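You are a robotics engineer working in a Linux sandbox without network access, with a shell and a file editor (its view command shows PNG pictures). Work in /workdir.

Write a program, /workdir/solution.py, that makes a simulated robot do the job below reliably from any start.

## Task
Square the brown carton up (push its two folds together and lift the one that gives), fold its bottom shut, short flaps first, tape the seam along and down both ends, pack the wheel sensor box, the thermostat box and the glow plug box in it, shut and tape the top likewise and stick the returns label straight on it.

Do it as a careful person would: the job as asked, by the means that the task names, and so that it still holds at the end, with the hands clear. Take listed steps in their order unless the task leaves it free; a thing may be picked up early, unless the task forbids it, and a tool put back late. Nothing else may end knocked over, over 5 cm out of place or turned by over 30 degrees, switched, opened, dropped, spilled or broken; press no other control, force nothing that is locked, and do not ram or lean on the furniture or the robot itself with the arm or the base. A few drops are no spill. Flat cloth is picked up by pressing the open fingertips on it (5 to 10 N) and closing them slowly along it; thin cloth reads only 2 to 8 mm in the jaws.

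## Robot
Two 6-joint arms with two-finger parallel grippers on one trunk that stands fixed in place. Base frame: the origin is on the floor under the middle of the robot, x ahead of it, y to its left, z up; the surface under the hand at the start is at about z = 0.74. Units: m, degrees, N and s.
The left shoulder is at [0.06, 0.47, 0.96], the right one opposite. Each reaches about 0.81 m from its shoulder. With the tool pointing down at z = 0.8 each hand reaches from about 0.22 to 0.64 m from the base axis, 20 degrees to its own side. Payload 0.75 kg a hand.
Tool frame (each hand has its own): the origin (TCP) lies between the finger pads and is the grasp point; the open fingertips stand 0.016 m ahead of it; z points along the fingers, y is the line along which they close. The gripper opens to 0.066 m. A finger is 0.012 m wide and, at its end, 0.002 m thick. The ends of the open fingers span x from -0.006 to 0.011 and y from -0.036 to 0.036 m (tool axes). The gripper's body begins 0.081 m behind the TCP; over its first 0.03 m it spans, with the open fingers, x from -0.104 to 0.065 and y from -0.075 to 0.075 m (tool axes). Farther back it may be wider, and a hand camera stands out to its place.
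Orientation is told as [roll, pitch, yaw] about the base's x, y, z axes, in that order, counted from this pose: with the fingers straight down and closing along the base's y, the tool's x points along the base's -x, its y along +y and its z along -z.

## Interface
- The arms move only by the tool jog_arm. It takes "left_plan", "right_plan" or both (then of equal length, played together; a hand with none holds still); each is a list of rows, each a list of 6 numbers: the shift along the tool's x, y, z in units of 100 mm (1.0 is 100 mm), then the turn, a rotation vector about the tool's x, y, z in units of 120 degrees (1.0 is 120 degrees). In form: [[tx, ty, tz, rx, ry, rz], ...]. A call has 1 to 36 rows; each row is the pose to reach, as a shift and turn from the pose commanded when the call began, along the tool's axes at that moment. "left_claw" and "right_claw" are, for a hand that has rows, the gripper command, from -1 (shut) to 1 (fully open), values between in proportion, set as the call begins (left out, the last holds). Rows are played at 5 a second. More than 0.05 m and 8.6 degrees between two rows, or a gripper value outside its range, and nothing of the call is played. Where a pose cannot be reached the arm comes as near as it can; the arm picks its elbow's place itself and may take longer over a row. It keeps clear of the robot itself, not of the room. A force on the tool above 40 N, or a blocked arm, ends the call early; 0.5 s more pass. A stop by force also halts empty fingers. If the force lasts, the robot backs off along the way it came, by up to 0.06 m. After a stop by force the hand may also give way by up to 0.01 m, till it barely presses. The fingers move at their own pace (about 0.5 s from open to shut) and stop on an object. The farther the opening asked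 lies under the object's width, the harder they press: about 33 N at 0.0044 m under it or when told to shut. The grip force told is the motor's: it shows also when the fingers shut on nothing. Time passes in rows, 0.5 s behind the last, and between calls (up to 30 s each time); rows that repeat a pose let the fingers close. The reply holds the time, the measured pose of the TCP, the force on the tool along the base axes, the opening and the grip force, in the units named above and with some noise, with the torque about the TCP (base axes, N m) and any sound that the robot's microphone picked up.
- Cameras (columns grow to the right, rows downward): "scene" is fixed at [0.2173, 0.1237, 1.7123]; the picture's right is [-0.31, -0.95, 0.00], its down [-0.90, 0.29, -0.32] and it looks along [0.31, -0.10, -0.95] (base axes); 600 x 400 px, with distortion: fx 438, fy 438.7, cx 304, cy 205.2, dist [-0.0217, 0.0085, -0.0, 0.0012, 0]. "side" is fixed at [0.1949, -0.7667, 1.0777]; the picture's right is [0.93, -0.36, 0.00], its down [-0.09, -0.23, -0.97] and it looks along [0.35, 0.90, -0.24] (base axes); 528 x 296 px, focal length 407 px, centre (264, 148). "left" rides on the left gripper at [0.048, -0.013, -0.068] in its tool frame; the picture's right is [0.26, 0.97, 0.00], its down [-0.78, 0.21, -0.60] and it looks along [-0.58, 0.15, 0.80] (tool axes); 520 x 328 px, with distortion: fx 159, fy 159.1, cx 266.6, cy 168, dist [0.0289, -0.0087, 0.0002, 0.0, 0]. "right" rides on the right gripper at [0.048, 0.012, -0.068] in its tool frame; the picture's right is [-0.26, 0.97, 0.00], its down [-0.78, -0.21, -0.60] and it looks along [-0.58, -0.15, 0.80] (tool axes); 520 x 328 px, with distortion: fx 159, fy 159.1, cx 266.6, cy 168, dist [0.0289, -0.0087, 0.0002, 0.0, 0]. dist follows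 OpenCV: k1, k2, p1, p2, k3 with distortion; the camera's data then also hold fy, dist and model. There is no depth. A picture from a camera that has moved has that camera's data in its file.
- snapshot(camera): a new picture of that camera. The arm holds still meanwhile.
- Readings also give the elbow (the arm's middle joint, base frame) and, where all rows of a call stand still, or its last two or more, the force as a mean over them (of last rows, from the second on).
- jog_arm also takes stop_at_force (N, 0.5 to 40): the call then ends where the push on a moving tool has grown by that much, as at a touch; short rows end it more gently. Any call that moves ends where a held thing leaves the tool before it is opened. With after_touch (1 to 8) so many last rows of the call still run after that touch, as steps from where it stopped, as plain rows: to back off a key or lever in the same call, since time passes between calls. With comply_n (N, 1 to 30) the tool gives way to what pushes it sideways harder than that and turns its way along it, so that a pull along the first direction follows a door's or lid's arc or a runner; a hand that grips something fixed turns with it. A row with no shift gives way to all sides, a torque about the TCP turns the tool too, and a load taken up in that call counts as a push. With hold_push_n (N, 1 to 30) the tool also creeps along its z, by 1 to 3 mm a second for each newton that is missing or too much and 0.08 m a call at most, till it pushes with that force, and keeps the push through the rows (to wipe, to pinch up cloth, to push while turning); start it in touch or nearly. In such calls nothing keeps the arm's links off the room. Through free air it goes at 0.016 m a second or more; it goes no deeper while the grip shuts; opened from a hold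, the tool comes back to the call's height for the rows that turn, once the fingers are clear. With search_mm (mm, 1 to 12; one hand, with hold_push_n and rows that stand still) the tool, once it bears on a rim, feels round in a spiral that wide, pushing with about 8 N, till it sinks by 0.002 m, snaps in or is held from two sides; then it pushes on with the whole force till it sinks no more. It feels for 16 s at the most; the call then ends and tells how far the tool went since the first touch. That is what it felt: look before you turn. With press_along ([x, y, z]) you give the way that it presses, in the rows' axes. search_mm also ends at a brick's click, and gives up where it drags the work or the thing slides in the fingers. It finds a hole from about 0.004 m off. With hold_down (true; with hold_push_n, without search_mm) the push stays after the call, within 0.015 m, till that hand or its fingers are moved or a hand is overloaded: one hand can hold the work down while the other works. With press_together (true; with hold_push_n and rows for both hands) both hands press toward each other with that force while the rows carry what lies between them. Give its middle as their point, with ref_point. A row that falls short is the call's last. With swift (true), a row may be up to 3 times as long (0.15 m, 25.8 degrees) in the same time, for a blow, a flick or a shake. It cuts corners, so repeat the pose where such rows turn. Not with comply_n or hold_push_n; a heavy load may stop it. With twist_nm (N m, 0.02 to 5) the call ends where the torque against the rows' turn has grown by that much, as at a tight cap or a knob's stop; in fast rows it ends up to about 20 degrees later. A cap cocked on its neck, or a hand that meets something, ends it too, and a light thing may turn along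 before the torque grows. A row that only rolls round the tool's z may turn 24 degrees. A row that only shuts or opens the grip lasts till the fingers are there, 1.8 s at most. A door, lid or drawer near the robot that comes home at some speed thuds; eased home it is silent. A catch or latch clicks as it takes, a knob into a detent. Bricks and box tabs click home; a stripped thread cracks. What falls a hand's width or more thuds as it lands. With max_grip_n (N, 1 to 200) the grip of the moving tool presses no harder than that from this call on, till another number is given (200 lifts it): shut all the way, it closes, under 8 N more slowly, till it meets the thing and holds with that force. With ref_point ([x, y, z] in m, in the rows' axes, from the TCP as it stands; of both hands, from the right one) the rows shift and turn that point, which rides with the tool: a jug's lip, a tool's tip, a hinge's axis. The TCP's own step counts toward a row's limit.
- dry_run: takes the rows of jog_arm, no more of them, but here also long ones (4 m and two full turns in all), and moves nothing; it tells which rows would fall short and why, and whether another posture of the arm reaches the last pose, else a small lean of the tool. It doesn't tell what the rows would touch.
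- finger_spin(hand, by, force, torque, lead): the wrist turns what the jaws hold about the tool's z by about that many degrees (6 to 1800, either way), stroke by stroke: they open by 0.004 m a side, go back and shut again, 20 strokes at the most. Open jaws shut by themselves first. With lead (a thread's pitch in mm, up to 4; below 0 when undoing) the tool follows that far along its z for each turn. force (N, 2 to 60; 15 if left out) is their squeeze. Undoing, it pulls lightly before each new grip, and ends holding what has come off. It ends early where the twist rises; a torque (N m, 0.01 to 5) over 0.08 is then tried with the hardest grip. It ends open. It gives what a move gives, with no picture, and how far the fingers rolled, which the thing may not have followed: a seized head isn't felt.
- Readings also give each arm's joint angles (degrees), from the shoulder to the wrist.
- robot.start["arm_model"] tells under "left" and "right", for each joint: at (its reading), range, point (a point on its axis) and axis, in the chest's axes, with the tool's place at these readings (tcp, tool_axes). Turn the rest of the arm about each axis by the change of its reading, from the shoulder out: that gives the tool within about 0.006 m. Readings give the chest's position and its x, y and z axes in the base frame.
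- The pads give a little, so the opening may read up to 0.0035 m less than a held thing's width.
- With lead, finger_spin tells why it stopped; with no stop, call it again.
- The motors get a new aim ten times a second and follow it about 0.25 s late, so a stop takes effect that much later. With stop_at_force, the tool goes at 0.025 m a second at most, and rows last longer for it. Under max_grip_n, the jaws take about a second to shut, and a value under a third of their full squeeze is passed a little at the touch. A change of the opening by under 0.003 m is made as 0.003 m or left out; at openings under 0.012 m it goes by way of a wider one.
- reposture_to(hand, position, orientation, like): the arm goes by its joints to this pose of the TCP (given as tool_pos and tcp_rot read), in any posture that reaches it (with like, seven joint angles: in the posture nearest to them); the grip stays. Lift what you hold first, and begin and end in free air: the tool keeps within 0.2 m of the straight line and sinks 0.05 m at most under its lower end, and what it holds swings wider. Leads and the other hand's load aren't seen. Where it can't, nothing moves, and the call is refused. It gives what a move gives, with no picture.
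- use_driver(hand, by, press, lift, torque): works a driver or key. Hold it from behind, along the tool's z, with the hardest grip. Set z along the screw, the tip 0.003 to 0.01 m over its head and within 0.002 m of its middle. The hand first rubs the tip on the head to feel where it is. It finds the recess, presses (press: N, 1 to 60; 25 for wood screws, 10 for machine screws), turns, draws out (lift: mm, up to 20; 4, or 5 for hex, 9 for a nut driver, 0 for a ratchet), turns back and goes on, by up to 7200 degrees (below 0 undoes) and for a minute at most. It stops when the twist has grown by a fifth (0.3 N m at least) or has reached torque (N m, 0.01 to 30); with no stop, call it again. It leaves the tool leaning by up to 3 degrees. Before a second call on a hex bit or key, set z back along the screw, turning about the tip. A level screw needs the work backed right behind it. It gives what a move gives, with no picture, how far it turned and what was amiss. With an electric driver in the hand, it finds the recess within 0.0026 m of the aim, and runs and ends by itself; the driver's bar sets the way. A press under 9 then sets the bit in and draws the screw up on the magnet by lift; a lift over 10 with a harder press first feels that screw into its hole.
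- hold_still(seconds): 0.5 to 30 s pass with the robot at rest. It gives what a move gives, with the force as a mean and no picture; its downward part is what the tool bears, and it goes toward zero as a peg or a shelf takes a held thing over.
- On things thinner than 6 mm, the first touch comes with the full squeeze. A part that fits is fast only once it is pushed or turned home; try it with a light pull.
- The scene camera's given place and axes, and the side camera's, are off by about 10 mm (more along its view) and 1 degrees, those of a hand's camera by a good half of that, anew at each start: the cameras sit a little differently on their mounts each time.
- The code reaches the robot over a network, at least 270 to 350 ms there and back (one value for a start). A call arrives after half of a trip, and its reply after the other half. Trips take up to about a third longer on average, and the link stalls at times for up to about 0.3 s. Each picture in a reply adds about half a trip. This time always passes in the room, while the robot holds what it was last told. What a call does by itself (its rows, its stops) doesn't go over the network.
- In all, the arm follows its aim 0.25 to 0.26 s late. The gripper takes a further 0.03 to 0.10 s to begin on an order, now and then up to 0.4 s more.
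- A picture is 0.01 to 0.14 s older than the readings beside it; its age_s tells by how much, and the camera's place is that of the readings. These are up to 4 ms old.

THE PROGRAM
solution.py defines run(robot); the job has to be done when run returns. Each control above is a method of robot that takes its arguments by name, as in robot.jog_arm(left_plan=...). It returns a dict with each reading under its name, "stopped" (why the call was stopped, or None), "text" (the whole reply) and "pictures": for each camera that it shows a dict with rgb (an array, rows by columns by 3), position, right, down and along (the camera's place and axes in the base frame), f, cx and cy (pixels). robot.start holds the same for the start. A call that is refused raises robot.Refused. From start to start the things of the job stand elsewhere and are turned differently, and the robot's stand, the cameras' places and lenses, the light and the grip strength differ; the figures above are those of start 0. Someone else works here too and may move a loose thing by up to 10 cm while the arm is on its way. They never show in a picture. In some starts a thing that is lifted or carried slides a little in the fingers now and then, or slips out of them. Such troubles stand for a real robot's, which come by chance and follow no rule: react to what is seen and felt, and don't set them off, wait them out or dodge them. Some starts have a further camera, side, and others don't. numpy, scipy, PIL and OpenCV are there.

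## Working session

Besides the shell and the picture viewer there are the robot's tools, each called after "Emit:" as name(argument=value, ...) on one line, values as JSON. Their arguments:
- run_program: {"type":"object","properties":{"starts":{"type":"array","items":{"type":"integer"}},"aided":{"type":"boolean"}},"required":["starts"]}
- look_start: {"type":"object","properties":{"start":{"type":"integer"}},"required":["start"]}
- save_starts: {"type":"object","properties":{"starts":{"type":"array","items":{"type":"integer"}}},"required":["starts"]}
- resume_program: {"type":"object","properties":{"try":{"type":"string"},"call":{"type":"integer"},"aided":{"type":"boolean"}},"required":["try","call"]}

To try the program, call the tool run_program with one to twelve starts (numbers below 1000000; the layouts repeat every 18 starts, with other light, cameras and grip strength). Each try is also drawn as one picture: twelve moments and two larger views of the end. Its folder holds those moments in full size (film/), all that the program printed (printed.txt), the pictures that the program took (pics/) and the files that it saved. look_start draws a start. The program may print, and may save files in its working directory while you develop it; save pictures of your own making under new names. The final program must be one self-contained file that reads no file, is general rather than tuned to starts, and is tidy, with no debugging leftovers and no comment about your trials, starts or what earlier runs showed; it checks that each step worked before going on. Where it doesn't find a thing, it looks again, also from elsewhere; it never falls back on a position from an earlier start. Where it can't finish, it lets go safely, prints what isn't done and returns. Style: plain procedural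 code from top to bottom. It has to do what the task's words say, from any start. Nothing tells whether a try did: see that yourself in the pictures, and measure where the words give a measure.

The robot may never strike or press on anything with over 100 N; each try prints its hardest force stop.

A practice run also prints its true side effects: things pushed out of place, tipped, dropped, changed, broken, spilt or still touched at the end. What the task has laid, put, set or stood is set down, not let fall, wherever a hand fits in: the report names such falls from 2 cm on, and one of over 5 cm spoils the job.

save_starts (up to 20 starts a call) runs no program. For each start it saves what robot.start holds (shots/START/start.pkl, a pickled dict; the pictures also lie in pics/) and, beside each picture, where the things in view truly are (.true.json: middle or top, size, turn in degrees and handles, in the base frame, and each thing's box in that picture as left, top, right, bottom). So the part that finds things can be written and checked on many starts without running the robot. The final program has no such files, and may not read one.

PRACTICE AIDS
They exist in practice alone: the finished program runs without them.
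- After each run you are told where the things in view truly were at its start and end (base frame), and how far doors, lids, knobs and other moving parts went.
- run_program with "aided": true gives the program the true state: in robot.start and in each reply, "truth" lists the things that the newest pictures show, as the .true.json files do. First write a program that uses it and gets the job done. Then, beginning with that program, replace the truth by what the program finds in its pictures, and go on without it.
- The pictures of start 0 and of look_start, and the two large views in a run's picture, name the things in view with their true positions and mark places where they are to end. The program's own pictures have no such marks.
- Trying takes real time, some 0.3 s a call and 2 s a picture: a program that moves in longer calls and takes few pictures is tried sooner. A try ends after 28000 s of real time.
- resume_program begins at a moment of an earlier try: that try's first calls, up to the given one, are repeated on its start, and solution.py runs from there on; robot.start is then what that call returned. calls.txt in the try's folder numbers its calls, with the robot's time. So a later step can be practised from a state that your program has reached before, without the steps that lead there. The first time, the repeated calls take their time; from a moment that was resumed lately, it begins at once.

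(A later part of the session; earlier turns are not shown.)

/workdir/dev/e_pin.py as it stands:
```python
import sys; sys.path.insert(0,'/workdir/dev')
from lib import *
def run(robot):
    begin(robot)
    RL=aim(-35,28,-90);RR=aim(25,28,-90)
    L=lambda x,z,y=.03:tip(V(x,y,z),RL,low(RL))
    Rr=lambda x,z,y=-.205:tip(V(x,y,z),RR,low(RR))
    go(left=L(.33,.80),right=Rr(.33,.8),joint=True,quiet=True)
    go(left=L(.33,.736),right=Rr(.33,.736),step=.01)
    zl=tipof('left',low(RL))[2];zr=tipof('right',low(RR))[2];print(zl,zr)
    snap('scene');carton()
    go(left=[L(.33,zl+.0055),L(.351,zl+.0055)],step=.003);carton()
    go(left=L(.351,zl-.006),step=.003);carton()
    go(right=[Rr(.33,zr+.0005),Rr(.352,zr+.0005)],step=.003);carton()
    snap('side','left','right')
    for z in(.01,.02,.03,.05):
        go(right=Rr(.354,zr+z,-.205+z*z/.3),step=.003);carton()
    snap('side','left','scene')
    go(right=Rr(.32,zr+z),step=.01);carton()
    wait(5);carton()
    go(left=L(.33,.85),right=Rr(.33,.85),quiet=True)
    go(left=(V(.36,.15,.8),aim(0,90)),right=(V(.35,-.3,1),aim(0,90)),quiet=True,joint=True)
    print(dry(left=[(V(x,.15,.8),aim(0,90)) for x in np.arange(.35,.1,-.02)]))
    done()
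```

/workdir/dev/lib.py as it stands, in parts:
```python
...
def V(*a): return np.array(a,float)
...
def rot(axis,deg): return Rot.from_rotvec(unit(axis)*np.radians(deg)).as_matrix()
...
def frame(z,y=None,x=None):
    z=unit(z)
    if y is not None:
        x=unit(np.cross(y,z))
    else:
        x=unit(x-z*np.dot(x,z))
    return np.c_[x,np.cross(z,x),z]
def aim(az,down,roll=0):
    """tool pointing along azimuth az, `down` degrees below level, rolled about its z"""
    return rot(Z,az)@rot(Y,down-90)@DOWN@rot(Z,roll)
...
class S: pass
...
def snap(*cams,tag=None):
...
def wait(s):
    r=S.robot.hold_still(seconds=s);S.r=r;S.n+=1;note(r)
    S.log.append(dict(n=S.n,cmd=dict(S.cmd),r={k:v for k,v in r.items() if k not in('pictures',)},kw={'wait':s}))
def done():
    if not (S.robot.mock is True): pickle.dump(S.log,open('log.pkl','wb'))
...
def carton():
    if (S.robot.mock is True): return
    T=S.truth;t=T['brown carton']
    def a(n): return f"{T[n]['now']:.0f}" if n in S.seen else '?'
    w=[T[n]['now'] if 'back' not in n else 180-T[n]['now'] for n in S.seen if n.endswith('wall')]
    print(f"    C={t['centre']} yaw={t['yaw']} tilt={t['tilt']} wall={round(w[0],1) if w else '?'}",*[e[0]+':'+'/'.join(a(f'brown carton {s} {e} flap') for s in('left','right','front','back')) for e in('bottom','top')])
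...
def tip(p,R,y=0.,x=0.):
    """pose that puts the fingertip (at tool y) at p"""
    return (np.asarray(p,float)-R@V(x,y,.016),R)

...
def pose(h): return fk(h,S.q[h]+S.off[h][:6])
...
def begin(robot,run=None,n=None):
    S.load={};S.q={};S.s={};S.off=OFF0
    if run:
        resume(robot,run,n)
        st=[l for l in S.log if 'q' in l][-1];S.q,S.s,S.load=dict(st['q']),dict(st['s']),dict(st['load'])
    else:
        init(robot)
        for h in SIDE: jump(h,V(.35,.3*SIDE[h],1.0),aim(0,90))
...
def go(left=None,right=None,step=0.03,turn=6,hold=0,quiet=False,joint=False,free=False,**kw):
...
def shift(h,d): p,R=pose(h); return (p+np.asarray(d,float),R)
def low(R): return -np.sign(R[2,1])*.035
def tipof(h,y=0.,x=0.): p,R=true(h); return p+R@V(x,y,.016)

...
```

```bash
cd /workdir; cat > solution.py <<'E'
import sys; sys.path.insert(0,'/workdir/dev')
from lib import *
def C(x,y,z):
    if S.robot.mock is True: return V(x,y,z)
    t=S.truth['brown carton'];c=V(*t['centre']);b=V(*S.truth['brown carton back wall']['centre']);d=c-b
    p=c+rot(Z,np.degrees(np.arctan2(d[1],d[0]))-90)@V(x-.48,y-.065,0);p[2]=z;return p
def run(robot):
    begin(robot)
    RL=aim(-20,35,-90);RR=aim(10,40,90)
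    L=lambda x,z,y=.03:tip(C(x,y,z),RL,low(RL))
    Rr=lambda x,z,y=-.205:tip(C(x,y,z),RR,low(RR))
    snap('scene')
    go(left=L(.33,.80),right=Rr(.33,.8),joint=True,quiet=True)
    go(left=L(.33,.75),right=Rr(.33,.75),step=.01,free=True)
    go(left=L(.33,.736),right=Rr(.33,.736),step=.005)
    zl=tipof('left',low(RL))[2];zr=tipof('right',low(RR))[2];print(zl,zr)
    snap('scene')
    for z in (.007,.006,.003,.004,.005):
        go(left=L(.33,zl+z+.004),free=True,quiet=True)
        go(left=L(.335,zl+z),free=True,quiet=True)
        go(left=L(.353,zl+z),step=.003,quiet=True);t=tipof('left',low(RL));print(z,'tip rel',(t-C(.348,.03,zl))*1000);carton()
    go(left=shift('left',V(0,0,-.010)),step=.003);carton()
    go(right=Rr(.33,zr+.004),free=True,quiet=True)
    go(right=[Rr(.335,zr+.0005),Rr(.351,zr+.0005)],step=.003);carton()
    snap('side','left','right')
    p,R=pose('right')
    for z in(.01,.02,.03,.05):
        go(right=(p+V(.002,z*z/.3,z),R),step=.003);carton()
    snap('side','left','scene')
    go(right=shift('right',V(-.03,0,0)),step=.01);carton()
    wait(5);carton()
    done()
E
python3 dev/mock.py | grep -v '^\['
```

```text
0.7359996389108806 0.7360024476184116
0.007 tip rel [ 4.9965 -0.0017  6.9985]
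0.006 tip rel [ 4.9965 -0.0017  5.9985]
0.003 tip rel [ 4.9965 -0.0016  2.9984]
0.004 tip rel [ 4.9965 -0.0016  3.9985]
0.005 tip rel [ 4.9965 -0.0016  4.9985]
```

Emit:
run_program(starts=[0], aided=true)

```text
start 0: the program ran to its end; ended at 70 s after 38 calls; force stops 0; side effects: returns carton front bottom is still touched; picture: runs/019_start0/film.png
truly, at the start (base frame, m): brown carton middle [0.48, 0.065, 0.742], turned -90.0 degrees; wheel sensor box middle [0.374, 0.247, 0.758], turned -176.0 degrees; brown carton inside top [0.435, 0.065, 0.828], turned -90.0 degrees; thermostat box middle [0.511, 0.342, 0.76], turned -53.0 degrees; glow plug box middle [0.623, 0.282, 0.754], turned 59.0 degrees; returns label middle [0.405, -0.33, 0.815], turned -90.0 degrees; brown carton back bottom flap middle [0.386, -0.105, 0.752], turned to 0.0 degrees (shut 90.0, open 0.0); brown carton right bottom flap middle [0.39, -0.14, 0.745], turned to -0.0 degrees (shut 90.0, open 0.0); brown carton front bottom flap middle [0.386, 0.065, 0.742], turned to 0.0 degrees (shut 90.0, open 0.0); brown carton back wall middle [0.48, -0.105, 0.752], turned to 178.0 degrees (shut 90.0, open 0.0); brown carton left bottom flap middle [0.39, 0.1, 0.749], turned to 0.0 degrees (shut 90.0, open 0.0); brown carton left wall middle [0.48, 0.1, 0.749], turned to 2.0 degrees (shut 90.0, open 0.0); brown carton back top flap middle [0.574, -0.105, 0.752], turned to 0.0 degrees (shut 90.0, open 0.0); brown carton right top flap middle [0.57, -0.14, 0.745], turned to -0.0 degrees (shut 90.0, open 0.0); brown carton front top flap middle [0.574, 0.065, 0.742], turned to 0.0 degrees (shut 90.0, open 0.0); brown carton left top flap middle [0.57, 0.1, 0.749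], turned to 0.0 degrees (shut 90.0, open 0.0)
truly, at the end (base frame, m): brown carton middle [0.51, 0.061, 0.742], turned -93.0 degrees; wheel sensor box middle [0.374, 0.247, 0.758], turned -176.0 degrees; brown carton inside top [0.466, 0.063, 0.829], turned -93.0 degrees; thermostat box middle [0.511, 0.342, 0.76], turned -53.0 degrees; glow plug box middle [0.623, 0.282, 0.754], turned 59.0 degrees; returns label middle [0.405, -0.33, 0.815], turned -90.0 degrees; brown carton front bottom flap middle [0.416, 0.066, 0.742], turned to -0.0 degrees (shut 90.0, open 0.0); brown carton left bottom flap middle [0.422, 0.101, 0.749], turned to -0.2 degrees (shut 90.0, open 0.0); brown carton right bottom flap middle [0.409, -0.139, 0.745], turned to 0.9 degrees (shut 90.0, open 0.0); brown carton back bottom flap middle [0.407, -0.103, 0.752], turned to -0.6 degrees (shut 90.0, open 0.0); brown carton left wall middle [0.512, 0.096, 0.749], turned to 2.0 degrees (shut 90.0, open 0.0); label feeder middle [0.431, -0.33, 0.777], turned -90.0 degrees; brown carton back wall middle [0.501, -0.109, 0.752], turned to 178.0 degrees (shut 90.0, open 0.0); brown carton front top flap middle [0.604, 0.056, 0.742], turned to 0.3 degrees (shut 90.0, open 0.0); brown carton left top flap middle [0.602, 0.091, 0.749], turned to 0.0 degrees (shut 90.0, open 0.0); brown carton back top flap middle [0.595, -0.114, 0.751], turned to 0.2 degrees (shut 90.0, open 0.0)
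truly, parts that move: brown carton back bottom flap turns from 90 (shut) to 0 (open) degrees: 0 at the start, -3.7 to 0 on the way, -0.6 at the end; brown carton right bottom flap turns from 90 (shut) to 0 (open) degrees: -0 at the start, -0 to 1.5 on the way, 0.9 at the end; brown carton front bottom flap turns from 90 (shut) to 0 (open) degrees: 0 at the start, -1.6 to 0 on the way, -0 at the end; brown carton back wall turns from 90 (shut) to 0 (open) degrees: 178 at the start, 165.9 to 178 on the way, 178 at the end; brown carton left bottom flap turns from 90 (shut) to 0 (open) degrees: 0 at the start, -0.3 to 0 on the way, -0.2 at the end; brown carton left wall turns from 90 (shut) to 0 (open) degrees: 2 at the start, 2 to 14.1 on the way, 2 at the end; brown carton back top flap turns from 90 (shut) to 0 (open) degrees: 0 at the start, 0 to 0.2 on the way, 0.2 at the end; brown carton right top flap turns from 90 (shut) to 0 (open) degrees: -0 at the start, -0 to 0.1 on the way, 0.1 at the end
[1] t=1 | l p=[0.3521 0.3009 0.99  ] e=[  2.1   0.9 -10. ] a=1.5 F=[ 5.8 -2.8  1.1] o=0.0661
[2] t=4 | r p=[ 0.3503 -0.2987  0.9893] e=[  0.3   1.3 -10.7] a=2.1 F=[6.8 4.1 1.6] o=0.0661
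[6] l p=[0.336 0.028 0.787] e=[-0.3 0.2 -0.6] a=0.1 F=[-1 -0 0] o=66.1 r p=[0.339 -0.202 0.788] e=[-0.9 1 0.5] a=0.3 F=[0 0 1] o=66.1
[7] l p=[0.336 0.027 0.776] e=[-0.6 -0.6 1.9] a=0.4 F=[-3 1 3] o=65.8 r p=[0.34 -0.204 0.777] e=[-0.1 -0.7 3.5] a=0.5 F=[-10 -6 15] o=65.5
0.7378938373575378 0.7394603659218205
0.007 tip rel [-2.0686  0.1789  6.8285]
    C=[0.488, 0.063, 0.742] yaw=-91.0 tilt=0 wall=2.0 b:-0/-0/0/0 t:0/-0/0/?
0.006 tip rel [ 1.9609 -0.6055  4.1514]
    C=[0.489, 0.063, 0.742] yaw=-91.0 tilt=0 wall=2.0 b:-0/-0/0/0 t:0/-0/0/?
0.003 tip rel [-6.5939 -6.4764  1.4197]
    C=[0.502, 0.063, 0.742] yaw=-94.0 tilt=0 wall=2.0 b:-0/-0/-0/0 t:0/-0/0/?
0.004 tip rel [ 1.9422 -1.6221  3.8191]
    C=[0.503, 0.063, 0.742] yaw=-94.0 tilt=0 wall=2.0 b:-0/-0/-0/0 t:0/-0/0/?
0.005 tip rel [2.7328 1.5962 3.6246]
    C=[0.505, 0.062, 0.742] yaw=-94.0 tilt=0 wall=2.0 b:-0/-0/-0/0 t:0/-0/0/?
[24] l p=[0.383 0.033 0.778] e=[3.3 -2.4 7.7] a=1.0 F=[-2 2 8] o=65.3
    C=[0.508, 0.06, 0.742] yaw=-94.0 tilt=0 wall=2.0 b:-0/-0/-0/0 t:0/-0/0/?
[26] r p=[0.371 -0.199 0.777] e=[-0.2 0 -0.1] a=0.5 F=[-1 0 0] o=66.1
    C=[0.509, 0.059, 0.742] yaw=-94.0 tilt=0 wall=2.0 b:-0/-0/-0/0 t:0/-0/0/?
[30] r p=[0.373 -0.199 0.786] e=[0.1 0.2 -1.3] a=0.3 F=[1 2 -3] o=66.1
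    C=[0.51, 0.06, 0.742] yaw=-93.0 tilt=0 wall=4.7 b:-0/1/-0/-0 t:0/-0/0/?
[31] r p=[0.373 -0.198 0.795] e=[0.1 -0.4 -1.9] a=0.5 F=[-1 -1 -3] o=66.1
    C=[0.51, 0.06, 0.742] yaw=-93.0 tilt=0 wall=7.5 b:-0/1/-0/-1 t:0/-0/0/?
[32] r p=[0.372 -0.197 0.803] e=[-1.7 -0.8 -3.7] a=0.8 F=[-1 0 -2] o=66.1
    C=[0.51, 0.06, 0.742] yaw=-93.0 tilt=0 wall=9.5 b:-0/2/-1/-1 t:0/-0/0/?
[33] r p=[0.372 -0.191 0.826] e=[-1.1 0.1 -0.8] a=0.3 F=[-1 1 -3] o=66.1
    C=[0.51, 0.061, 0.742] yaw=-93.0 tilt=1 wall=14.1 b:-0/1/-2/-4 t:0/0/1/?
[37] r p=[0.343 -0.192 0.828] e=[-0.2 -0.6 0.6] a=0.4 F=[1 1 -1] o=66.1
    C=[0.51, 0.061, 0.742] yaw=-93.0 tilt=0 wall=2.0 b:-0/1/-0/-1 t:0/?/0/0
    C=[0.51, 0.061, 0.742] yaw=-93.0 tilt=0 wall=2.0 b:-0/1/-0/-1 t:0/?/0/0
```

```bash
cd /workdir; cp solution.py dev/e_pin.py
cat > solution.py <<'E'
import sys; sys.path.insert(0,'/workdir/dev')
from lib import *
from e_pin import C
def wall():
    if S.robot.mock is True: return 2
    return max(S.truth[n]['now'] if 'back' not in n else 180-S.truth[n]['now'] for n in S.seen if n.endswith('wall'))
def run(robot):
    begin(robot)
    RL=rot(X,-28)@aim(0,90);RR=rot(X,18)@aim(0,90)
    L=lambda y,z:tip(C(.47,y,z),RL,-.002)
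    Rr=lambda y,z:tip(C(.51,y,z),RR,.002)
    snap('scene')
    go(left=L(.195,.80),right=Rr(-.235,.8),joint=True,quiet=True,left_claw=-1,right_claw=-1)
    go(left=L(.195,.75),right=Rr(-.235,.75),step=.01,free=True)
    go(left=L(.195,.736),right=Rr(-.235,.736),step=.005)
    zl=tipof('left',.002)[2];zr=tipof('right',-.002)[2];print(zl,zr)
    snap('scene')
    for z in (.0095,.011,.008):
        go(left=L(.195,zl+.008),right=Rr(-.235,zr+z+.005),free=True,quiet=True)
        go(left=L(.189,zl+.002),right=Rr(-.229,zr+z),free=True,quiet=True)
        l=[L(.185-d,zl+.002) for d in(0,.012,.024,.036)];r=[Rr(-.225+d,zr+z) for d in(0,.012,.024,.036)]
        for a,b in zip(l,r):
            go(left=a,right=b,step=.003);print('   tips',tipof('left',-.002)[2]-zl,tipof('right',.002)[2]-zr);carton()
            if wall()>4: break
        for k in range(2):
            if wall()>4: break
            go(right=shift('right',V(0,.002,.008)),step=.003);carton()
        if wall()>4: break
        go(left=l[0],right=r[0],step=.004,quiet=True)
    snap('side','scene')
    done()
E
python3 dev/mock.py | grep -v '^\[\|tips'
```

```text
0.7346394365968181 0.734223360600764
```

Emit:
run_program(starts=[0], aided=true)

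```text
start 0: the program ran to its end; ended at 57 s after 36 calls; force stops 3, the hardest at 40 N; side effects: returns carton is still touched; returns carton back is still touched; picture: runs/020_start0/film.png
truly, at the start (base frame, m): brown carton middle [0.48, 0.065, 0.742], turned -90.0 degrees; wheel sensor box middle [0.374, 0.247, 0.758], turned -176.0 degrees; brown carton inside top [0.435, 0.065, 0.828], turned -90.0 degrees; thermostat box middle [0.511, 0.342, 0.76], turned -53.0 degrees; glow plug box middle [0.623, 0.282, 0.754], turned 59.0 degrees; returns label middle [0.405, -0.33, 0.815], turned -90.0 degrees; brown carton back bottom flap middle [0.386, -0.105, 0.752], turned to 0.0 degrees (shut 90.0, open 0.0); brown carton right bottom flap middle [0.39, -0.14, 0.745], turned to -0.0 degrees (shut 90.0, open 0.0); brown carton front bottom flap middle [0.386, 0.065, 0.742], turned to 0.0 degrees (shut 90.0, open 0.0); brown carton back wall middle [0.48, -0.105, 0.752], turned to 178.0 degrees (shut 90.0, open 0.0); brown carton left bottom flap middle [0.39, 0.1, 0.749], turned to 0.0 degrees (shut 90.0, open 0.0); brown carton left wall middle [0.48, 0.1, 0.749], turned to 2.0 degrees (shut 90.0, open 0.0); brown carton back top flap middle [0.574, -0.105, 0.752], turned to 0.0 degrees (shut 90.0, open 0.0); brown carton right top flap middle [0.57, -0.14, 0.745], turned to -0.0 degrees (shut 90.0, open 0.0); brown carton front top flap middle [0.574, 0.065, 0.742], turned to 0.0 degrees (shut 90.0, open 0.0); brown carton left top flap middle [0.57, 0.1, 0.749], turned to 0.0 degrees (shut 90.0, open 0.0)
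truly, at the end (base frame, m): brown carton middle [0.493, 0.066, 0.751], turned -88.0 degrees; wheel sensor box middle [0.374, 0.247, 0.758], turned -176.0 degrees; brown carton inside top [0.444, 0.064, 0.834], turned -88.0 degrees; thermostat box middle [0.511, 0.342, 0.76], turned -53.0 degrees; glow plug box middle [0.623, 0.282, 0.754], turned 59.0 degrees; returns label middle [0.399, -0.33, 0.815], turned -86.0 degrees; brown carton left wall middle [0.492, 0.101, 0.758], turned to 2.0 degrees (shut 90.0, open 0.0); brown carton right wall middle [0.501, -0.139, 0.752], turned to 2.0 degrees (shut 90.0, open 0.0); brown carton right top flap middle [0.591, -0.135, 0.758], turned to 0.1 degrees (shut 90.0, open 0.0); brown carton left bottom flap middle [0.402, 0.098, 0.752], turned to 0.1 degrees (shut 90.0, open 0.0); brown carton back wall middle [0.5, -0.104, 0.759], turned to 178.0 degrees (shut 90.0, open 0.0); brown carton left top flap middle [0.581, 0.105, 0.763], turned to 0.2 degrees (shut 90.0, open 0.0); brown carton back top flap middle [0.593, -0.1, 0.765], turned to 0.0 degrees (shut 90.0, open 0.0); label feeder middle [0.425, -0.329, 0.777], turned -86.0 degrees; brown carton front bottom flap middle [0.4, 0.062, 0.745], turned to 0.2 degrees (shut 90.0, open 0.0); brown carton front top flap middle [0.587, 0.07, 0.756], turned to 0.0 degrees (shut 90.0, open 0.0)
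truly, parts that move: brown carton back bottom flap turns from 90 (shut) to 0 (open) degrees: 0 at the start, 0 to 0.1 on the way, 0.1 at the end; brown carton right bottom flap turns from 90 (shut) to 0 (open) degrees: -0 at the start, -0 to 0.3 on the way, 0.2 at the end; brown carton front bottom flap turns from 90 (shut) to 0 (open) degrees: 0 at the start, 0 to 0.2 on the way, 0.2 at the end; brown carton back wall turns from 90 (shut) to 0 (open) degrees: 178 at the start, 178 to 178 on the way, 178 at the end; brown carton left bottom flap turns from 90 (shut) to 0 (open) degrees: 0 at the start, 0 to 0.1 on the way, 0.1 at the end; brown carton left wall turns from 90 (shut) to 0 (open) degrees: 2 at the start, 2 to 2 on the way, 2 at the end; brown carton back top flap turns from 90 (shut) to 0 (open) degrees: 0 at the start, 0 to 0.2 on the way, 0 at the end; brown carton right top flap turns from 90 (shut) to 0 (open) degrees: -0 at the start, -0.1 to 0.1 on the way, 0.1 at the end
, 0.742] yaw=-88.0 tilt=0 wall=2.0 b:0/0/0/? t:0/-0/0/0
[21] l p=[0.483 0.19 0.751] e=[9.3 19.9 -0.1] a=1.9 F=[-9 22 14] o=0.0 r p=[0.535 -0.234 0.763] e=[10.8 -26.7 -1.3] a=2.0 F=[-1 -18 5] o=0.0
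   tips 0.0017472814786884117 0.009517677149778248
    C=[0.493, 0.063, 0.742] yaw=-88.0 tilt=0 wall=2.0 b:0/0/0/? t:0/-0/0/0
[22] l p=[0.487 0.189 0.751] e=[0 0 0] a=0.0 F=[1 1 3] o=0.0 r p=[0.54 -0.235 0.763] e=[0 0 0] a=0.0 F=[-1 -2 -1] o=0.0
     ['stopped in row 4 (left hand): the force on the tool passed its limit at 40 N (the readings are from after the stop); the commanded pose is now the mea']
   tips 0.001869958979756059 0.009521781229552495
    C=[0.498, 0.061, 0.742] yaw=-88.0 tilt=0 wall=2.0 b:0/0/0/? t:0/-0/0/0
[23] r p=[0.545 -0.234 0.781] e=[4.4 -1 10.6] a=1.2 F=[1 -2 -1] o=0.0
    C=[0.499, 0.061, 0.747] yaw=-87.0 tilt=2 wall=2.0 b:0/0/0/? t:0/-0/0/0
[24] r p=[0.545 -0.234 0.789] e=[4.6 -2.5 10.4] a=1.2 F=[0 -3 -2] o=0.0
    C=[0.499, 0.061, 0.749] yaw=-87.0 tilt=4 wall=2.0 b:0/0/0/? t:0/-0/0/0
[28] l p=[0.475 0.197 0.751] e=[1.2 1.8 0.1] a=0.6 F=[1 3 3] o=0.0 r p=[0.527 -0.231 0.76 ] e=[-0.9 -1.3 -0.6] a=0.7 F=[-1 1 -0] o=0.0
   tips 0.0020940089887862 0.007357868047931704
    C=[0.488, 0.066, 0.742] yaw=-88.0 tilt=0 wall=2.0 b:0/0/0/? t:0/0/0/0
[29] l p=[0.478 0.193 0.751] e=[4 10.3 0 ] a=0.9 F=[-4 12 7] o=0.0 r p=[0.531 -0.231 0.76 ] e=[2.9 -13.5 -0.6] a=1.1 F=[-1 -10 3] o=0.0
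   tips 0.0019405616616451349 0.007236995299080506
    C=[0.492, 0.066, 0.742] yaw=-88.0 tilt=0 wall=2.0 b:0/0/0/? t:0/0/0/0
[30] l p=[0.482 0.191 0.751] e=[7.8 20.6 -0.1] a=1.5 F=[-8 21 10] o=0.0 r p=[0.537 -0.232 0.761] e=[9.7 -26.4 -0.5] a=1.9 F=[-2 -16 5] o=0.0
   tips 0.0017568341833947843 0.007307358942119202
    C=[0.497, 0.064, 0.742] yaw=-88.0 tilt=0 wall=2.0 b:0/0/0/? t:0/0/0/0
[31] l p=[0.489 0.19 0.751] e=[0 0 0] a=0.0 F=[-1 3 3] o=0.0 r p=[0.543 -0.234 0.76 ] e=[0 0 0] a=0.0 F=[-0 -1 -2] o=0.0
     ['stopped in row 4 (left hand): the force on the tool passed its limit at 40 N (the readings are from after the stop); the commanded pose is now the mea']
   tips 0.0016202901396881186 0.006997600778048785
    C=[0.503, 0.062, 0.742] yaw=-88.0 tilt=0 wall=2.0 b:0/0/0/? t:0/0/0/0
[32] r p=[0.548 -0.233 0.781] e=[5.1 -0.8 12.9] a=1.2 F=[2 -1 -0] o=0.0
    C=[0.504, 0.063, 0.747] yaw=-87.0 tilt=2 wall=2.0 b:0/0/0/? t:0/0/0/0
[33] r p=[0.549 -0.232 0.789] e=[5.8 -2 12.7] a=1.7 F=[1 -2 -3] o=0.0
    C=[0.504, 0.063, 0.749] yaw=-87.0 tilt=3 wall=2.0 b:0/0/0/? t:0/0/0/0
```

```bash
cd /workdir
cat > solution.py <<'E'
import sys; sys.path.insert(0,'/workdir/dev')
from lib import *
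from e_pin import C
def run(robot):
    begin(robot)
    RL=aim(-25,32,-90);u=np.sign(low(RL))
    L=lambda x,z,o=0:tip(V(x,.03,z),RL,u*(.002+o/2))
    go(left=L(.33,.80),right=tip(V(.45,-.235,.86),rot(X,15)@aim(0,90)),joint=True,quiet=True,left_claw=-1,right_claw=-1)
    go(left=L(.33,.75),step=.01,free=True,quiet=True)
    go(left=L(.33,.733),step=.005)
    zl=tipof('left',u*.002)[2];print(zl)
    snap('scene')
    go(left=L(.327,zl+.009),free=True,quiet=True)
    go(left=L(.334,zl+.0065),free=True,quiet=True)
    go(left=L(.348,zl+.0065),step=.004);carton()
    go(left=L(.356,zl+.000),step=.002);carton()
    for o in(.014,.028,.045,.066):
        go(left=L(.356,zl-.002,o),left_claw=o/.033-1,step=.005);carton()
    go(left=L(.356,zl-.008,o));carton()
    snap('side','left')
    H=C(.45,-.055,.7437)
    def arc(a,out=0):
        d=rot(X,-a)@V(0,-.155,-.004-out)
        return tip(H+d,rot(X,np.interp(a,(20,50,90),(22,45,45)))@aim(0,90),.002)
    p,R=arc(15);go(right=[(p+V(0,-.03,.03),R),(p+V(0,-.03,-.012),R)],step=.01)
    def way(a,b):
        o=[]
        for t in np.arange(a,b+1,5.):
            p,R=arc(t);k=np.interp(t,(20,55),(1,0));o.append((p+k*V(0,-.011,-.012),R))
        return o
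    last=15
    for a in(30,60,90,110,125):
        go(right=way(last,a),step=.015);carton();last=a
        if a>=90:
            go(right=way(60,a)[::-1],step=.015,quiet=True);carton();last=60;snap('side')
    wait(20);carton()
    snap('scene')
    done()
E
python3 dev/mock.py | grep -v '^\[\|tips'
```

```text
MOCK trunk left [0.3177 0.0392 0.7748] -0.0016905176813513181
MOCK trunk left [0.3179 0.0392 0.7649] -0.006776861895978557
MOCK trunk left [0.318  0.0392 0.7607] -0.008372810520870341
MOCK trunk left [0.318  0.0392 0.7566] -0.009574456140653546
MOCK trunk left [0.3181 0.0392 0.7524] -0.010344029421470488
MOCK trunk left [0.3181 0.0391 0.7482] -0.013293518311710766
0.7330003555006945
MOCK trunk left [0.3147 0.0361 0.7711] -0.006591557531451082
MOCK trunk left [0.3234 0.0404 0.7529] -0.006028548725851665
MOCK trunk left [0.3269 0.0404 0.753 ] -0.0050135657864967195
MOCK trunk left [0.3304 0.0403 0.753 ] -0.0036878051337963444
MOCK trunk left [0.3339 0.0403 0.7531] -0.0020836842097073024
MOCK trunk left [0.3374 0.0402 0.7532] -0.00023471339218195109
MOCK trunk left [0.3388 0.0402 0.7521] -0.0003500116454668509
MOCK trunk left [0.3401 0.0402 0.7511] -0.00039179120616683605
MOCK trunk left [0.3415 0.0402 0.75  ] -0.0003598003863588134
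MOCK trunk left [0.3428 0.0402 0.749 ] -0.0002541979527203031
MOCK trunk left [0.3442 0.0402 0.7479] -7.554856513187352e-05
MOCK trunk left [0.3455 0.0402 0.7469] 0.00017519283045377976
```

```bash
cd /workdir; sed -i 's/RL=aim(-25,32,-90)/RL=aim(-25,39,-90)/' solution.py; python3 dev/mock.py | grep -v '^\[\|tips'
```

```text
MOCK trunk left [0.3183 0.0374 0.7501] 0.00276008066486632
0.7329998389011927
```

Emit:
run_program(starts=[0], aided=true)

```text
start 0: the program ran to its end; ended at 85 s after 32 calls; force stops 0; side effects: none; picture: runs/021_start0/film.png
truly, at the start (base frame, m): brown carton middle [0.48, 0.065, 0.742], turned -90.0 degrees; wheel sensor box middle [0.374, 0.247, 0.758], turned -176.0 degrees; brown carton inside top [0.435, 0.065, 0.828], turned -90.0 degrees; thermostat box middle [0.511, 0.342, 0.76], turned -53.0 degrees; glow plug box middle [0.623, 0.282, 0.754], turned 59.0 degrees; returns label middle [0.405, -0.33, 0.815], turned -90.0 degrees; brown carton back bottom flap middle [0.386, -0.105, 0.752], turned to 0.0 degrees (shut 90.0, open 0.0); brown carton right bottom flap middle [0.39, -0.14, 0.745], turned to -0.0 degrees (shut 90.0, open 0.0); brown carton front bottom flap middle [0.386, 0.065, 0.742], turned to 0.0 degrees (shut 90.0, open 0.0); brown carton back wall middle [0.48, -0.105, 0.752], turned to 178.0 degrees (shut 90.0, open 0.0); brown carton left bottom flap middle [0.39, 0.1, 0.749], turned to 0.0 degrees (shut 90.0, open 0.0); brown carton left wall middle [0.48, 0.1, 0.749], turned to 2.0 degrees (shut 90.0, open 0.0); brown carton back top flap middle [0.574, -0.105, 0.752], turned to 0.0 degrees (shut 90.0, open 0.0); brown carton right top flap middle [0.57, -0.14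, 0.745], turned to -0.0 degrees (shut 90.0, open 0.0); brown carton front top flap middle [0.574, 0.065, 0.742], turned to 0.0 degrees (shut 90.0, open 0.0); brown carton left top flap middle [0.57, 0.1, 0.749], turned to 0.0 degrees (shut 90.0, open 0.0)
truly, at the end (base frame, m): brown carton middle [0.519, 0.052, 0.742], turned -93.0 degrees; wheel sensor box middle [0.374, 0.247, 0.758], turned -176.0 degrees; brown carton inside top [0.474, 0.054, 0.828], turned -93.0 degrees; thermostat box middle [0.511, 0.342, 0.76], turned -53.0 degrees; glow plug box middle [0.623, 0.282, 0.754], turned 59.0 degrees; returns label middle [0.405, -0.33, 0.815], turned -90.0 degrees; brown carton front bottom flap middle [0.425, 0.056, 0.742], turned to 0.2 degrees (shut 90.0, open 0.0); brown carton left bottom flap middle [0.431, 0.091, 0.749], turned to -0.9 degrees (shut 90.0, open 0.0); brown carton back wall middle [0.511, -0.118, 0.752], turned to 178.0 degrees (shut 90.0, open 0.0); brown carton back bottom flap middle [0.417, -0.113, 0.752], turned to 0.1 degrees (shut 90.0, open 0.0); brown carton left wall middle [0.52, 0.087, 0.749], turned to 2.0 degrees (shut 90.0, open 0.0); brown carton right top flap middle [0.599, -0.157, 0.745], turned to 0.3 degrees (shut 90.0, open 0.0); brown carton back top flap middle [0.604, -0.122, 0.752], turned to 0.0 degrees (shut 90.0, open 0.0); label feeder middle [0.431, -0.33, 0.777], turned -90.0 degrees; brown carton front top flap middle [0.612, 0.047, 0.742], turned to 0.3 degrees (shut 90.0, open 0.0); brown carton left top flap middle [0.61, 0.083, 0.749], turned to 0.0 degrees (shut 90.0, open 0.0)
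truly, parts that move: brown carton back bottom flap turns from 90 (shut) to 0 (open) degrees: 0 at the start, 0 to 0.1 on the way, 0.1 at the end; brown carton right bottom flap turns from 90 (shut) to 0 (open) degrees: -0 at the start, -0 to 0.1 on the way, 0.1 at the end; brown carton front bottom flap turns from 90 (shut) to 0 (open) degrees: 0 at the start, -0.8 to 0.2 on the way, 0.2 at the end; brown carton back wall turns from 90 (shut) to 0 (open) degrees: 178 at the start, 178 to 178 on the way, 178 at the end; brown carton left bottom flap turns from 90 (shut) to 0 (open) degrees: 0 at the start, -2.8 to 0 on the way, -0.9 at the end; brown carton left wall turns from 90 (shut) to 0 (open) degrees: 2 at the start, 2 to 2 on the way, 2 at the end; brown carton back top flap turns from 90 (shut) to 0 (open) degrees: 0 at the start, 0 to 0 on the way, 0 at the end; brown carton right top flap turns from 90 (shut) to 0 (open) degrees: -0 at the start, -0 to 0.3 on the way, 0.3 at the end
[1] t=1 | l p=[0.3521 0.3009 0.99  ] e=[  2.1   0.9 -10. ] a=1.5 F=[ 5.8 -2.8  1.1] o=0.0661
[2] t=4 | r p=[ 0.3503 -0.2987  0.9893] e=[  0.3   1.3 -10.7] a=2.1 F=[6.8 4.1 1.6] o=0.0661
[6] l p=[0.32 0.034 0.749] e=[0.6 -0.7 4.2] a=0.6 F=[-5 3 7] o=0.0
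0.7372829520282025
[10] l p=[0.339 0.034 0.755] e=[0.7 -0.5 -0.7] a=0.8 F=[-0 0 -1] o=0.0
    C=[0.484, 0.064, 0.742] yaw=-90.0 tilt=0 wall=2.0 b:-0/-0/0/0 t:?/-0/0/0
[11] l p=[0.347 0.032 0.752] e=[1 -2.6 3.5] a=0.5 F=[-2 0 2] o=0.0
    C=[0.491, 0.061, 0.742] yaw=-91.0 tilt=0 wall=2.0 b:-0/-0/-0/0 t:?/-0/0/0
[12] l p=[0.352 0.032 0.756] e=[2.3 -0.8 3.6] a=0.5 F=[-1 1 0] o=13.9
    C=[0.504, 0.057, 0.743] yaw=-92.0 tilt=1 wall=2.0 b:-3/-0/-1/0 t:?/0/0/0
[13] l p=[0.356 0.029 0.761] e=[2.2 -2 3.5] a=0.4 F=[-1 1 0] o=27.8
    C=[0.519, 0.052, 0.742] yaw=-93.0 tilt=0 wall=2.0 b:-1/0/0/0 t:?/0/0/0
[14] l p=[0.36 0.027 0.768] e=[1.3 -1.7 3.3] a=0.3 F=[-0 1 1] o=44.7
    C=[0.519, 0.052, 0.742] yaw=-93.0 tilt=0 wall=2.0 b:-1/0/0/0 t:?/0/0/0
[15] l p=[0.366 0.024 0.776] e=[1.4 -2.3 3.2] a=0.5 F=[-3 3 3] o=65.8
    C=[0.519, 0.052, 0.742] yaw=-93.0 tilt=0 wall=2.0 b:-1/0/0/0 t:?/0/0/0
[16] l p=[0.368 0.023 0.775] e=[3.5 -3 8.8] a=1.0 F=[-6 4 9] o=65.5
    C=[0.519, 0.052, 0.742] yaw=-93.0 tilt=0 wall=2.0 b:-1/0/0/0 t:?/0/0/0
[19] r p=[0.488 -0.249 0.802] e=[4.1 5.8 20.3] a=2.3 F=[-7 -1 20] o=0.0
[20] r p=[0.483 -0.22 0.821] e=[0 0.2 -0.8] a=0.2 F=[-1 1 -0] o=0.0
    C=[0.519, 0.052, 0.742] yaw=-93.0 tilt=0 wall=2.0 b:-1/?/0/0 t:0/0/0/0
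[21] r p=[0.483 -0.161 0.886] e=[-0.8 -0.9 0.1] a=0.3 F=[0 -1 -0] o=0.0
    C=[0.519, 0.052, 0.742] yaw=-93.0 tilt=0 wall=2.0 b:-1/?/0/0 t:0/0/0/0
[22] r p=[0.483 -0.083 0.908] e=[-0.5 -0.1 -0.6] a=0.2 F=[0 -0 -0] o=0.0
    C=[0.519, 0.052, 0.742] yaw=-93.0 tilt=0 wall=2.0 b:-1/?/0/0 t:0/0/0/0
    C=[0.519, 0.052, 0.742] yaw=-93.0 tilt=0 wall=2.0 b:-1/?/0/0 t:0/0/0/0
[25] r p=[0.484 -0.03 0.902] e=[0.8 -0.3 1.4] a=0.3 F=[-0 -0 1] o=0.0
    C=[0.519, 0.052, 0.742] yaw=-93.0 tilt=0 wall=2.0 b:-1/?/0/0 t:0/0/0/0
    C=[0.519, 0.052, 0.742] yaw=-93.0 tilt=0 wall=2.0 b:-1/?/0/0 t:0/0/0/0
[28] r p=[0.483 0.006 0.883] e=[-0.4 -0.4 0.6] a=0.2 F=[1 -0 0] o=0.0
    C=[0.519, 0.052, 0.742] yaw=-93.0 tilt=0 wall=2.0 b:-1/?/0/0 t:0/0/0/0
    C=[0.519, 0.052, 0.742] yaw=-93.0 tilt=0 wall=2.0 b:-1/?/0/0 t:0/0/0/0
    C=[0.519, 0.052, 0.742] yaw=-93.0 tilt=0 wall=2.0 b:-1/?/0/0 t:0/0/0/0
```

```bash
cd /workdir
cat > solution.py <<'E'
import sys; sys.path.insert(0,'/workdir/dev')
from lib import *
from e_pin import C
def run(robot):
    begin(robot)
    RL=aim(-25,39,-90);u=np.sign(low(RL))
    RR=frame(-Z,x=-Y)
    snap('scene')
    go(left=tip(V(.33,.055,.8),RL),right=tip(V(.48,-.228,.86),aim(0,90),.002),joint=True,quiet=True,left_claw=-1,right_claw=-1)
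    go(right=[tip(V(.48,y,z),aim(0,90),.002) for y,z in((-.232,.744),(-.2,.744),(-.21,.744),(-.21,.85))],step=.01,quiet=True)
    snap('scene');carton()
    o=C(.48,.065,0)-V(.48,.065,0) if S.robot.mock is not True else V(0,.025,0)
    L=lambda x,z:tip(V(x,.03,z)+o,RL,u*.002)
    go(left=L(.33,.75),step=.01,free=True,quiet=True)
    go(left=L(.33,.733),step=.005,quiet=True)
    zl=tipof('left',u*.002)[2]
    go(left=L(.327,zl+.009),free=True,quiet=True)
    go(left=L(.334,zl+.0065),free=True,quiet=True)
    go(left=L(.348,zl+.0065),step=.004,quiet=True)
    go(left=L(.354,zl+.000),step=.002,quiet=True)
    go(left=L(.351,zl-.012),step=.002);carton()
    H=C(.40,-.055,.7437)
    def arc(a,into):
        t=np.interp(a,(0,20,60,90,130),(3,15,50,55,55))
        d=rot(X,-a)@V(0,-.167,-.004)+rot(X,-min(a,90-t))@V(0,0,0)+rot(X,-max(a,90-t))@V(0,np.interp(a,(2,15),(.003,.015)),into)
        return tip(H+d,rot(X,t)@RR,0,-.006)
    p,R=arc(2,-.006);go(right=(p+V(0,0,.08),R),joint=True,quiet=True);go(right=(p,R),step=.01,free=True)
    def way(a,b): return [arc(t,np.interp(t,(2,30),(.01,.003))) for t in np.linspace(a,b,int(abs(a-b)/4)+2)]
    last=2
    for a in(2,10,30,60,90,110,125):
        go(right=way(last,a),step=.015);carton();last=a
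        if a>=90:
            go(right=way(a,55),step=.015,quiet=True);carton();last=55;snap('side')
    wait(20);carton()
    snap('scene')
    done()
E
python3 dev/mock.py | grep -v '^\[\|tips'
```

```text
(no output)
```

Emit:
run_program(starts=[0], aided=true)

```text
start 0: the program ran to its end; ended at 98 s after 31 calls; force stops 0; side effects: returns carton front bottom is still touched; picture: runs/022_start0/film.png
truly, at the start (base frame, m): brown carton middle [0.48, 0.065, 0.742], turned -90.0 degrees; wheel sensor box middle [0.374, 0.247, 0.758], turned -176.0 degrees; brown carton inside top [0.435, 0.065, 0.828], turned -90.0 degrees; thermostat box middle [0.511, 0.342, 0.76], turned -53.0 degrees; glow plug box middle [0.623, 0.282, 0.754], turned 59.0 degrees; returns label middle [0.405, -0.33, 0.815], turned -90.0 degrees; brown carton back bottom flap middle [0.386, -0.105, 0.752], turned to 0.0 degrees (shut 90.0, open 0.0); brown carton right bottom flap middle [0.39, -0.14, 0.745], turned to -0.0 degrees (shut 90.0, open 0.0); brown carton front bottom flap middle [0.386, 0.065, 0.742], turned to 0.0 degrees (shut 90.0, open 0.0); brown carton back wall middle [0.48, -0.105, 0.752], turned to 178.0 degrees (shut 90.0, open 0.0); brown carton left bottom flap middle [0.39, 0.1, 0.749], turned to 0.0 degrees (shut 90.0, open 0.0); brown carton left wall middle [0.48, 0.1, 0.749], turned to 2.0 degrees (shut 90.0, open 0.0); brown carton back top flap middle [0.574, -0.105, 0.752], turned to 0.0 degrees (shut 90.0, open 0.0); brown carton right top flap middle [0.57, -0.14, 0.745], turned to -0.0 degrees (shut 90.0, open 0.0); brown carton front top flap middle [0.574, 0.065, 0.742], turned to 0.0 degrees (shut 90.0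, open 0.0); brown carton left top flap middle [0.57, 0.1, 0.749], turned to 0.0 degrees (shut 90.0, open 0.0)
truly, at the end (base frame, m): brown carton middle [0.492, 0.089, 0.742], turned -89.0 degrees; wheel sensor box middle [0.373, 0.256, 0.758], turned -176.0 degrees; thermostat box middle [0.511, 0.342, 0.76], turned -53.0 degrees; glow plug box middle [0.623, 0.284, 0.754], turned 59.0 degrees; returns label middle [0.405, -0.33, 0.815], turned -90.0 degrees; brown carton front bottom flap middle [0.398, 0.088, 0.742], turned to -0.0 degrees (shut 90.0, open 0.0); brown carton right bottom flap middle [0.404, -0.079, 0.814], turned to 1.4 degrees (shut 90.0, open 0.0); brown carton right wall middle [0.494, -0.079, 0.814], turned to 56.6 degrees (shut 90.0, open 0.0); brown carton left bottom flap middle [0.401, 0.162, 0.815], turned to 1.3 degrees (shut 90.0, open 0.0); brown carton back bottom flap middle [0.399, -0.006, 0.887], turned to -0.0 degrees (shut 90.0, open 0.0); brown carton back wall middle [0.493, -0.005, 0.887], turned to 123.4 degrees (shut 90.0, open 0.0); brown carton left wall middle [0.491, 0.164, 0.816], turned to 56.6 degrees (shut 90.0, open 0.0); brown carton right top flap middle [0.584, -0.078, 0.813], turned to -0.0 degrees (shut 90.0, open 0.0); label feeder middle [0.431, -0.33, 0.777], turned -90.0 degrees; brown carton back top flap middle [0.587, -0.004, 0.888], turned to -0.3 degrees (shut 90.0, open 0.0); brown carton front top flap middle [0.586, 0.09, 0.742], turned to 0.1 degrees (shut 90.0, open 0.0)
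truly, parts that move: brown carton back bottom flap turns from 90 (shut) to 0 (open) degrees: 0 at the start, 0 to 0.2 on the way, -0 at the end; brown carton right bottom flap turns from 90 (shut) to 0 (open) degrees: -0 at the start, -0 to 2.4 on the way, 1.4 at the end; brown carton front bottom flap turns from 90 (shut) to 0 (open) degrees: 0 at the start, 0 to 0.7 on the way, -0 at the end; brown carton back wall turns from 90 (shut) to 0 (open) degrees: 178 at the start, 55.4 to 178 on the way, 123.4 at the end; brown carton left bottom flap turns from 90 (shut) to 0 (open) degrees: 0 at the start, -0.8 to 3 on the way, 1.3 at the end; brown carton left wall turns from 90 (shut) to 0 (open) degrees: 2 at the start, 2 to 124.6 on the way, 56.6 at the end; brown carton back top flap turns from 90 (shut) to 0 (open) degrees: 0 at the start, -0.3 to 0 on the way, -0.3 at the end; brown carton right top flap turns from 90 (shut) to 0 (open) degrees: -0 at the start, -0 to -0 on the way, -0 at the end
[1] t=1 | l p=[0.3521 0.3009 0.99  ] e=[  2.1   0.9 -10. ] a=1.5 F=[ 5.8 -2.8  1.1] o=0.0661
[2] t=4 | r p=[ 0.3503 -0.2987  0.9893] e=[  0.3   1.3 -10.7] a=2.1 F=[6.8 4.1 1.6] o=0.0661
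    C=[0.481, 0.089, 0.742] yaw=-90.0 tilt=0 wall=2.0 b:0/-0/0/0 t:?/-0/0/0
[14] l p=[0.347 0.054 0.751] e=[5.3 -5.1 14.2] a=2.3 F=[-4 4 14] o=0.0
    C=[0.491, 0.085, 0.742] yaw=-91.0 tilt=0 wall=2.0 b:-1/-0/-0/0 t:?/-0/0/0
[16] r p=[0.408 -0.214 0.757] e=[-1.3 -0.1 -0.2] a=0.4 F=[-1 0 -0] o=0.0
[17] r p=[0.413 -0.206 0.758] e=[3 -8.3 -0.6] a=0.9 F=[-3 -8 2] o=0.0
    C=[0.491, 0.086, 0.742] yaw=-90.0 tilt=0 wall=2.0 b:-1/-0/-0/0 t:?/-0/0/0
[18] r p=[0.413 -0.206 0.773] e=[3.4 -7.5 -1.4] a=1.2 F=[1 -6 -1] o=0.0
    C=[0.491, 0.086, 0.742] yaw=-90.0 tilt=0 wall=7.1 b:0/-0/-0/0 t:?/-0/0/0
[19] r p=[0.415 -0.193 0.822] e=[5.8 -9.2 -1.5] a=1.5 F=[-1 -10 2] o=0.0
    C=[0.492, 0.088, 0.742] yaw=-90.0 tilt=0 wall=25.0 b:0/1/-0/-0 t:?/-0/0/0
[20] r p=[0.414 -0.133 0.882] e=[4.1 -5.5 1.9] a=1.0 F=[-2 -6 2] o=0.0
    C=[0.492, 0.089, 0.742] yaw=-89.0 tilt=1 wall=57.2 b:0/2/1/-0 t:?/-0/0/0
[21] r p=[0.413 -0.053 0.899] e=[3.5 -1.3 -0.7] a=0.6 F=[0 -2 1] o=0.0
    C=[0.492, 0.089, 0.742] yaw=-89.0 tilt=0 wall=88.4 b:0/2/-0/-0 t:0/-0/0/0
    C=[0.492, 0.089, 0.742] yaw=-89.0 tilt=0 wall=54.1 b:0/2/-0/-0 t:?/-0/0/0
[24] r p=[0.412 -0.001 0.892] e=[2.2 -1 1.1] a=0.7 F=[-1 -2 1] o=0.0
    C=[0.492, 0.089, 0.742] yaw=-89.0 tilt=0 wall=109.0 b:2/2/-0/-0 t:?/-0/0/0
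    C=[0.492, 0.089, 0.742] yaw=-89.0 tilt=0 wall=54.4 b:1/2/-0/-0 t:?/-0/?/0
[27] r p=[0.412 0.035 0.874] e=[2.1 -0.7 0.9] a=0.7 F=[-0 -2 1] o=0.0
    C=[0.492, 0.089, 0.742] yaw=-89.0 tilt=0 wall=124.6 b:3/2/0/-0 t:?/-0/0/-0
    C=[0.492, 0.089, 0.742] yaw=-89.0 tilt=0 wall=56.9 b:1/1/-0/-0 t:?/-0/?/-0
    C=[0.492, 0.089, 0.742] yaw=-89.0 tilt=0 wall=56.6 b:1/1/-0/-0 t:?/-0/?/-0
```

```bash
cd /workdir; cp solution.py dev/e_square.py
cat > solution.py <<'E'
import sys; sys.path.insert(0,'/workdir/dev')
from lib import *
def run(robot):
    begin(robot,'022_start0',27)
    RR=frame(-Z,x=-Y)
    snap('scene')
    H=V(.41,-.032,.7437)
    def arc(a,into):
        t=np.interp(a,(0,20,60,90,130,170),(3,15,50,55,55,45))
        d=rot(X,-a)@V(0,-.167+np.interp(a,(125,160),(0,.05)),-.004)+rot(X,-max(a,90-t))@V(0,np.interp(a,(2,15),(.003,.015)),into)
        return tip(H+d+X*.035,rot(X,t)@RR,0,-.006)
    def way(a,b): return [arc(t,np.interp(t,(2,30),(.01,.003))) for t in np.linspace(a,b,int(abs(a-b)/4)+2)]
    wait(20);carton()
    go(right=way(125,45),step=.015,quiet=True);carton()
    for a in(90,125,140,155,170):
        go(right=way(45,a),step=.015);carton()
        go(right=way(a,45),step=.015,quiet=True);carton()
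    wait(30);carton()
    snap('scene','side')
    done()
E
python3 dev/mock.py | grep -v '^\[\|tips'
```

```text
(no output)
```

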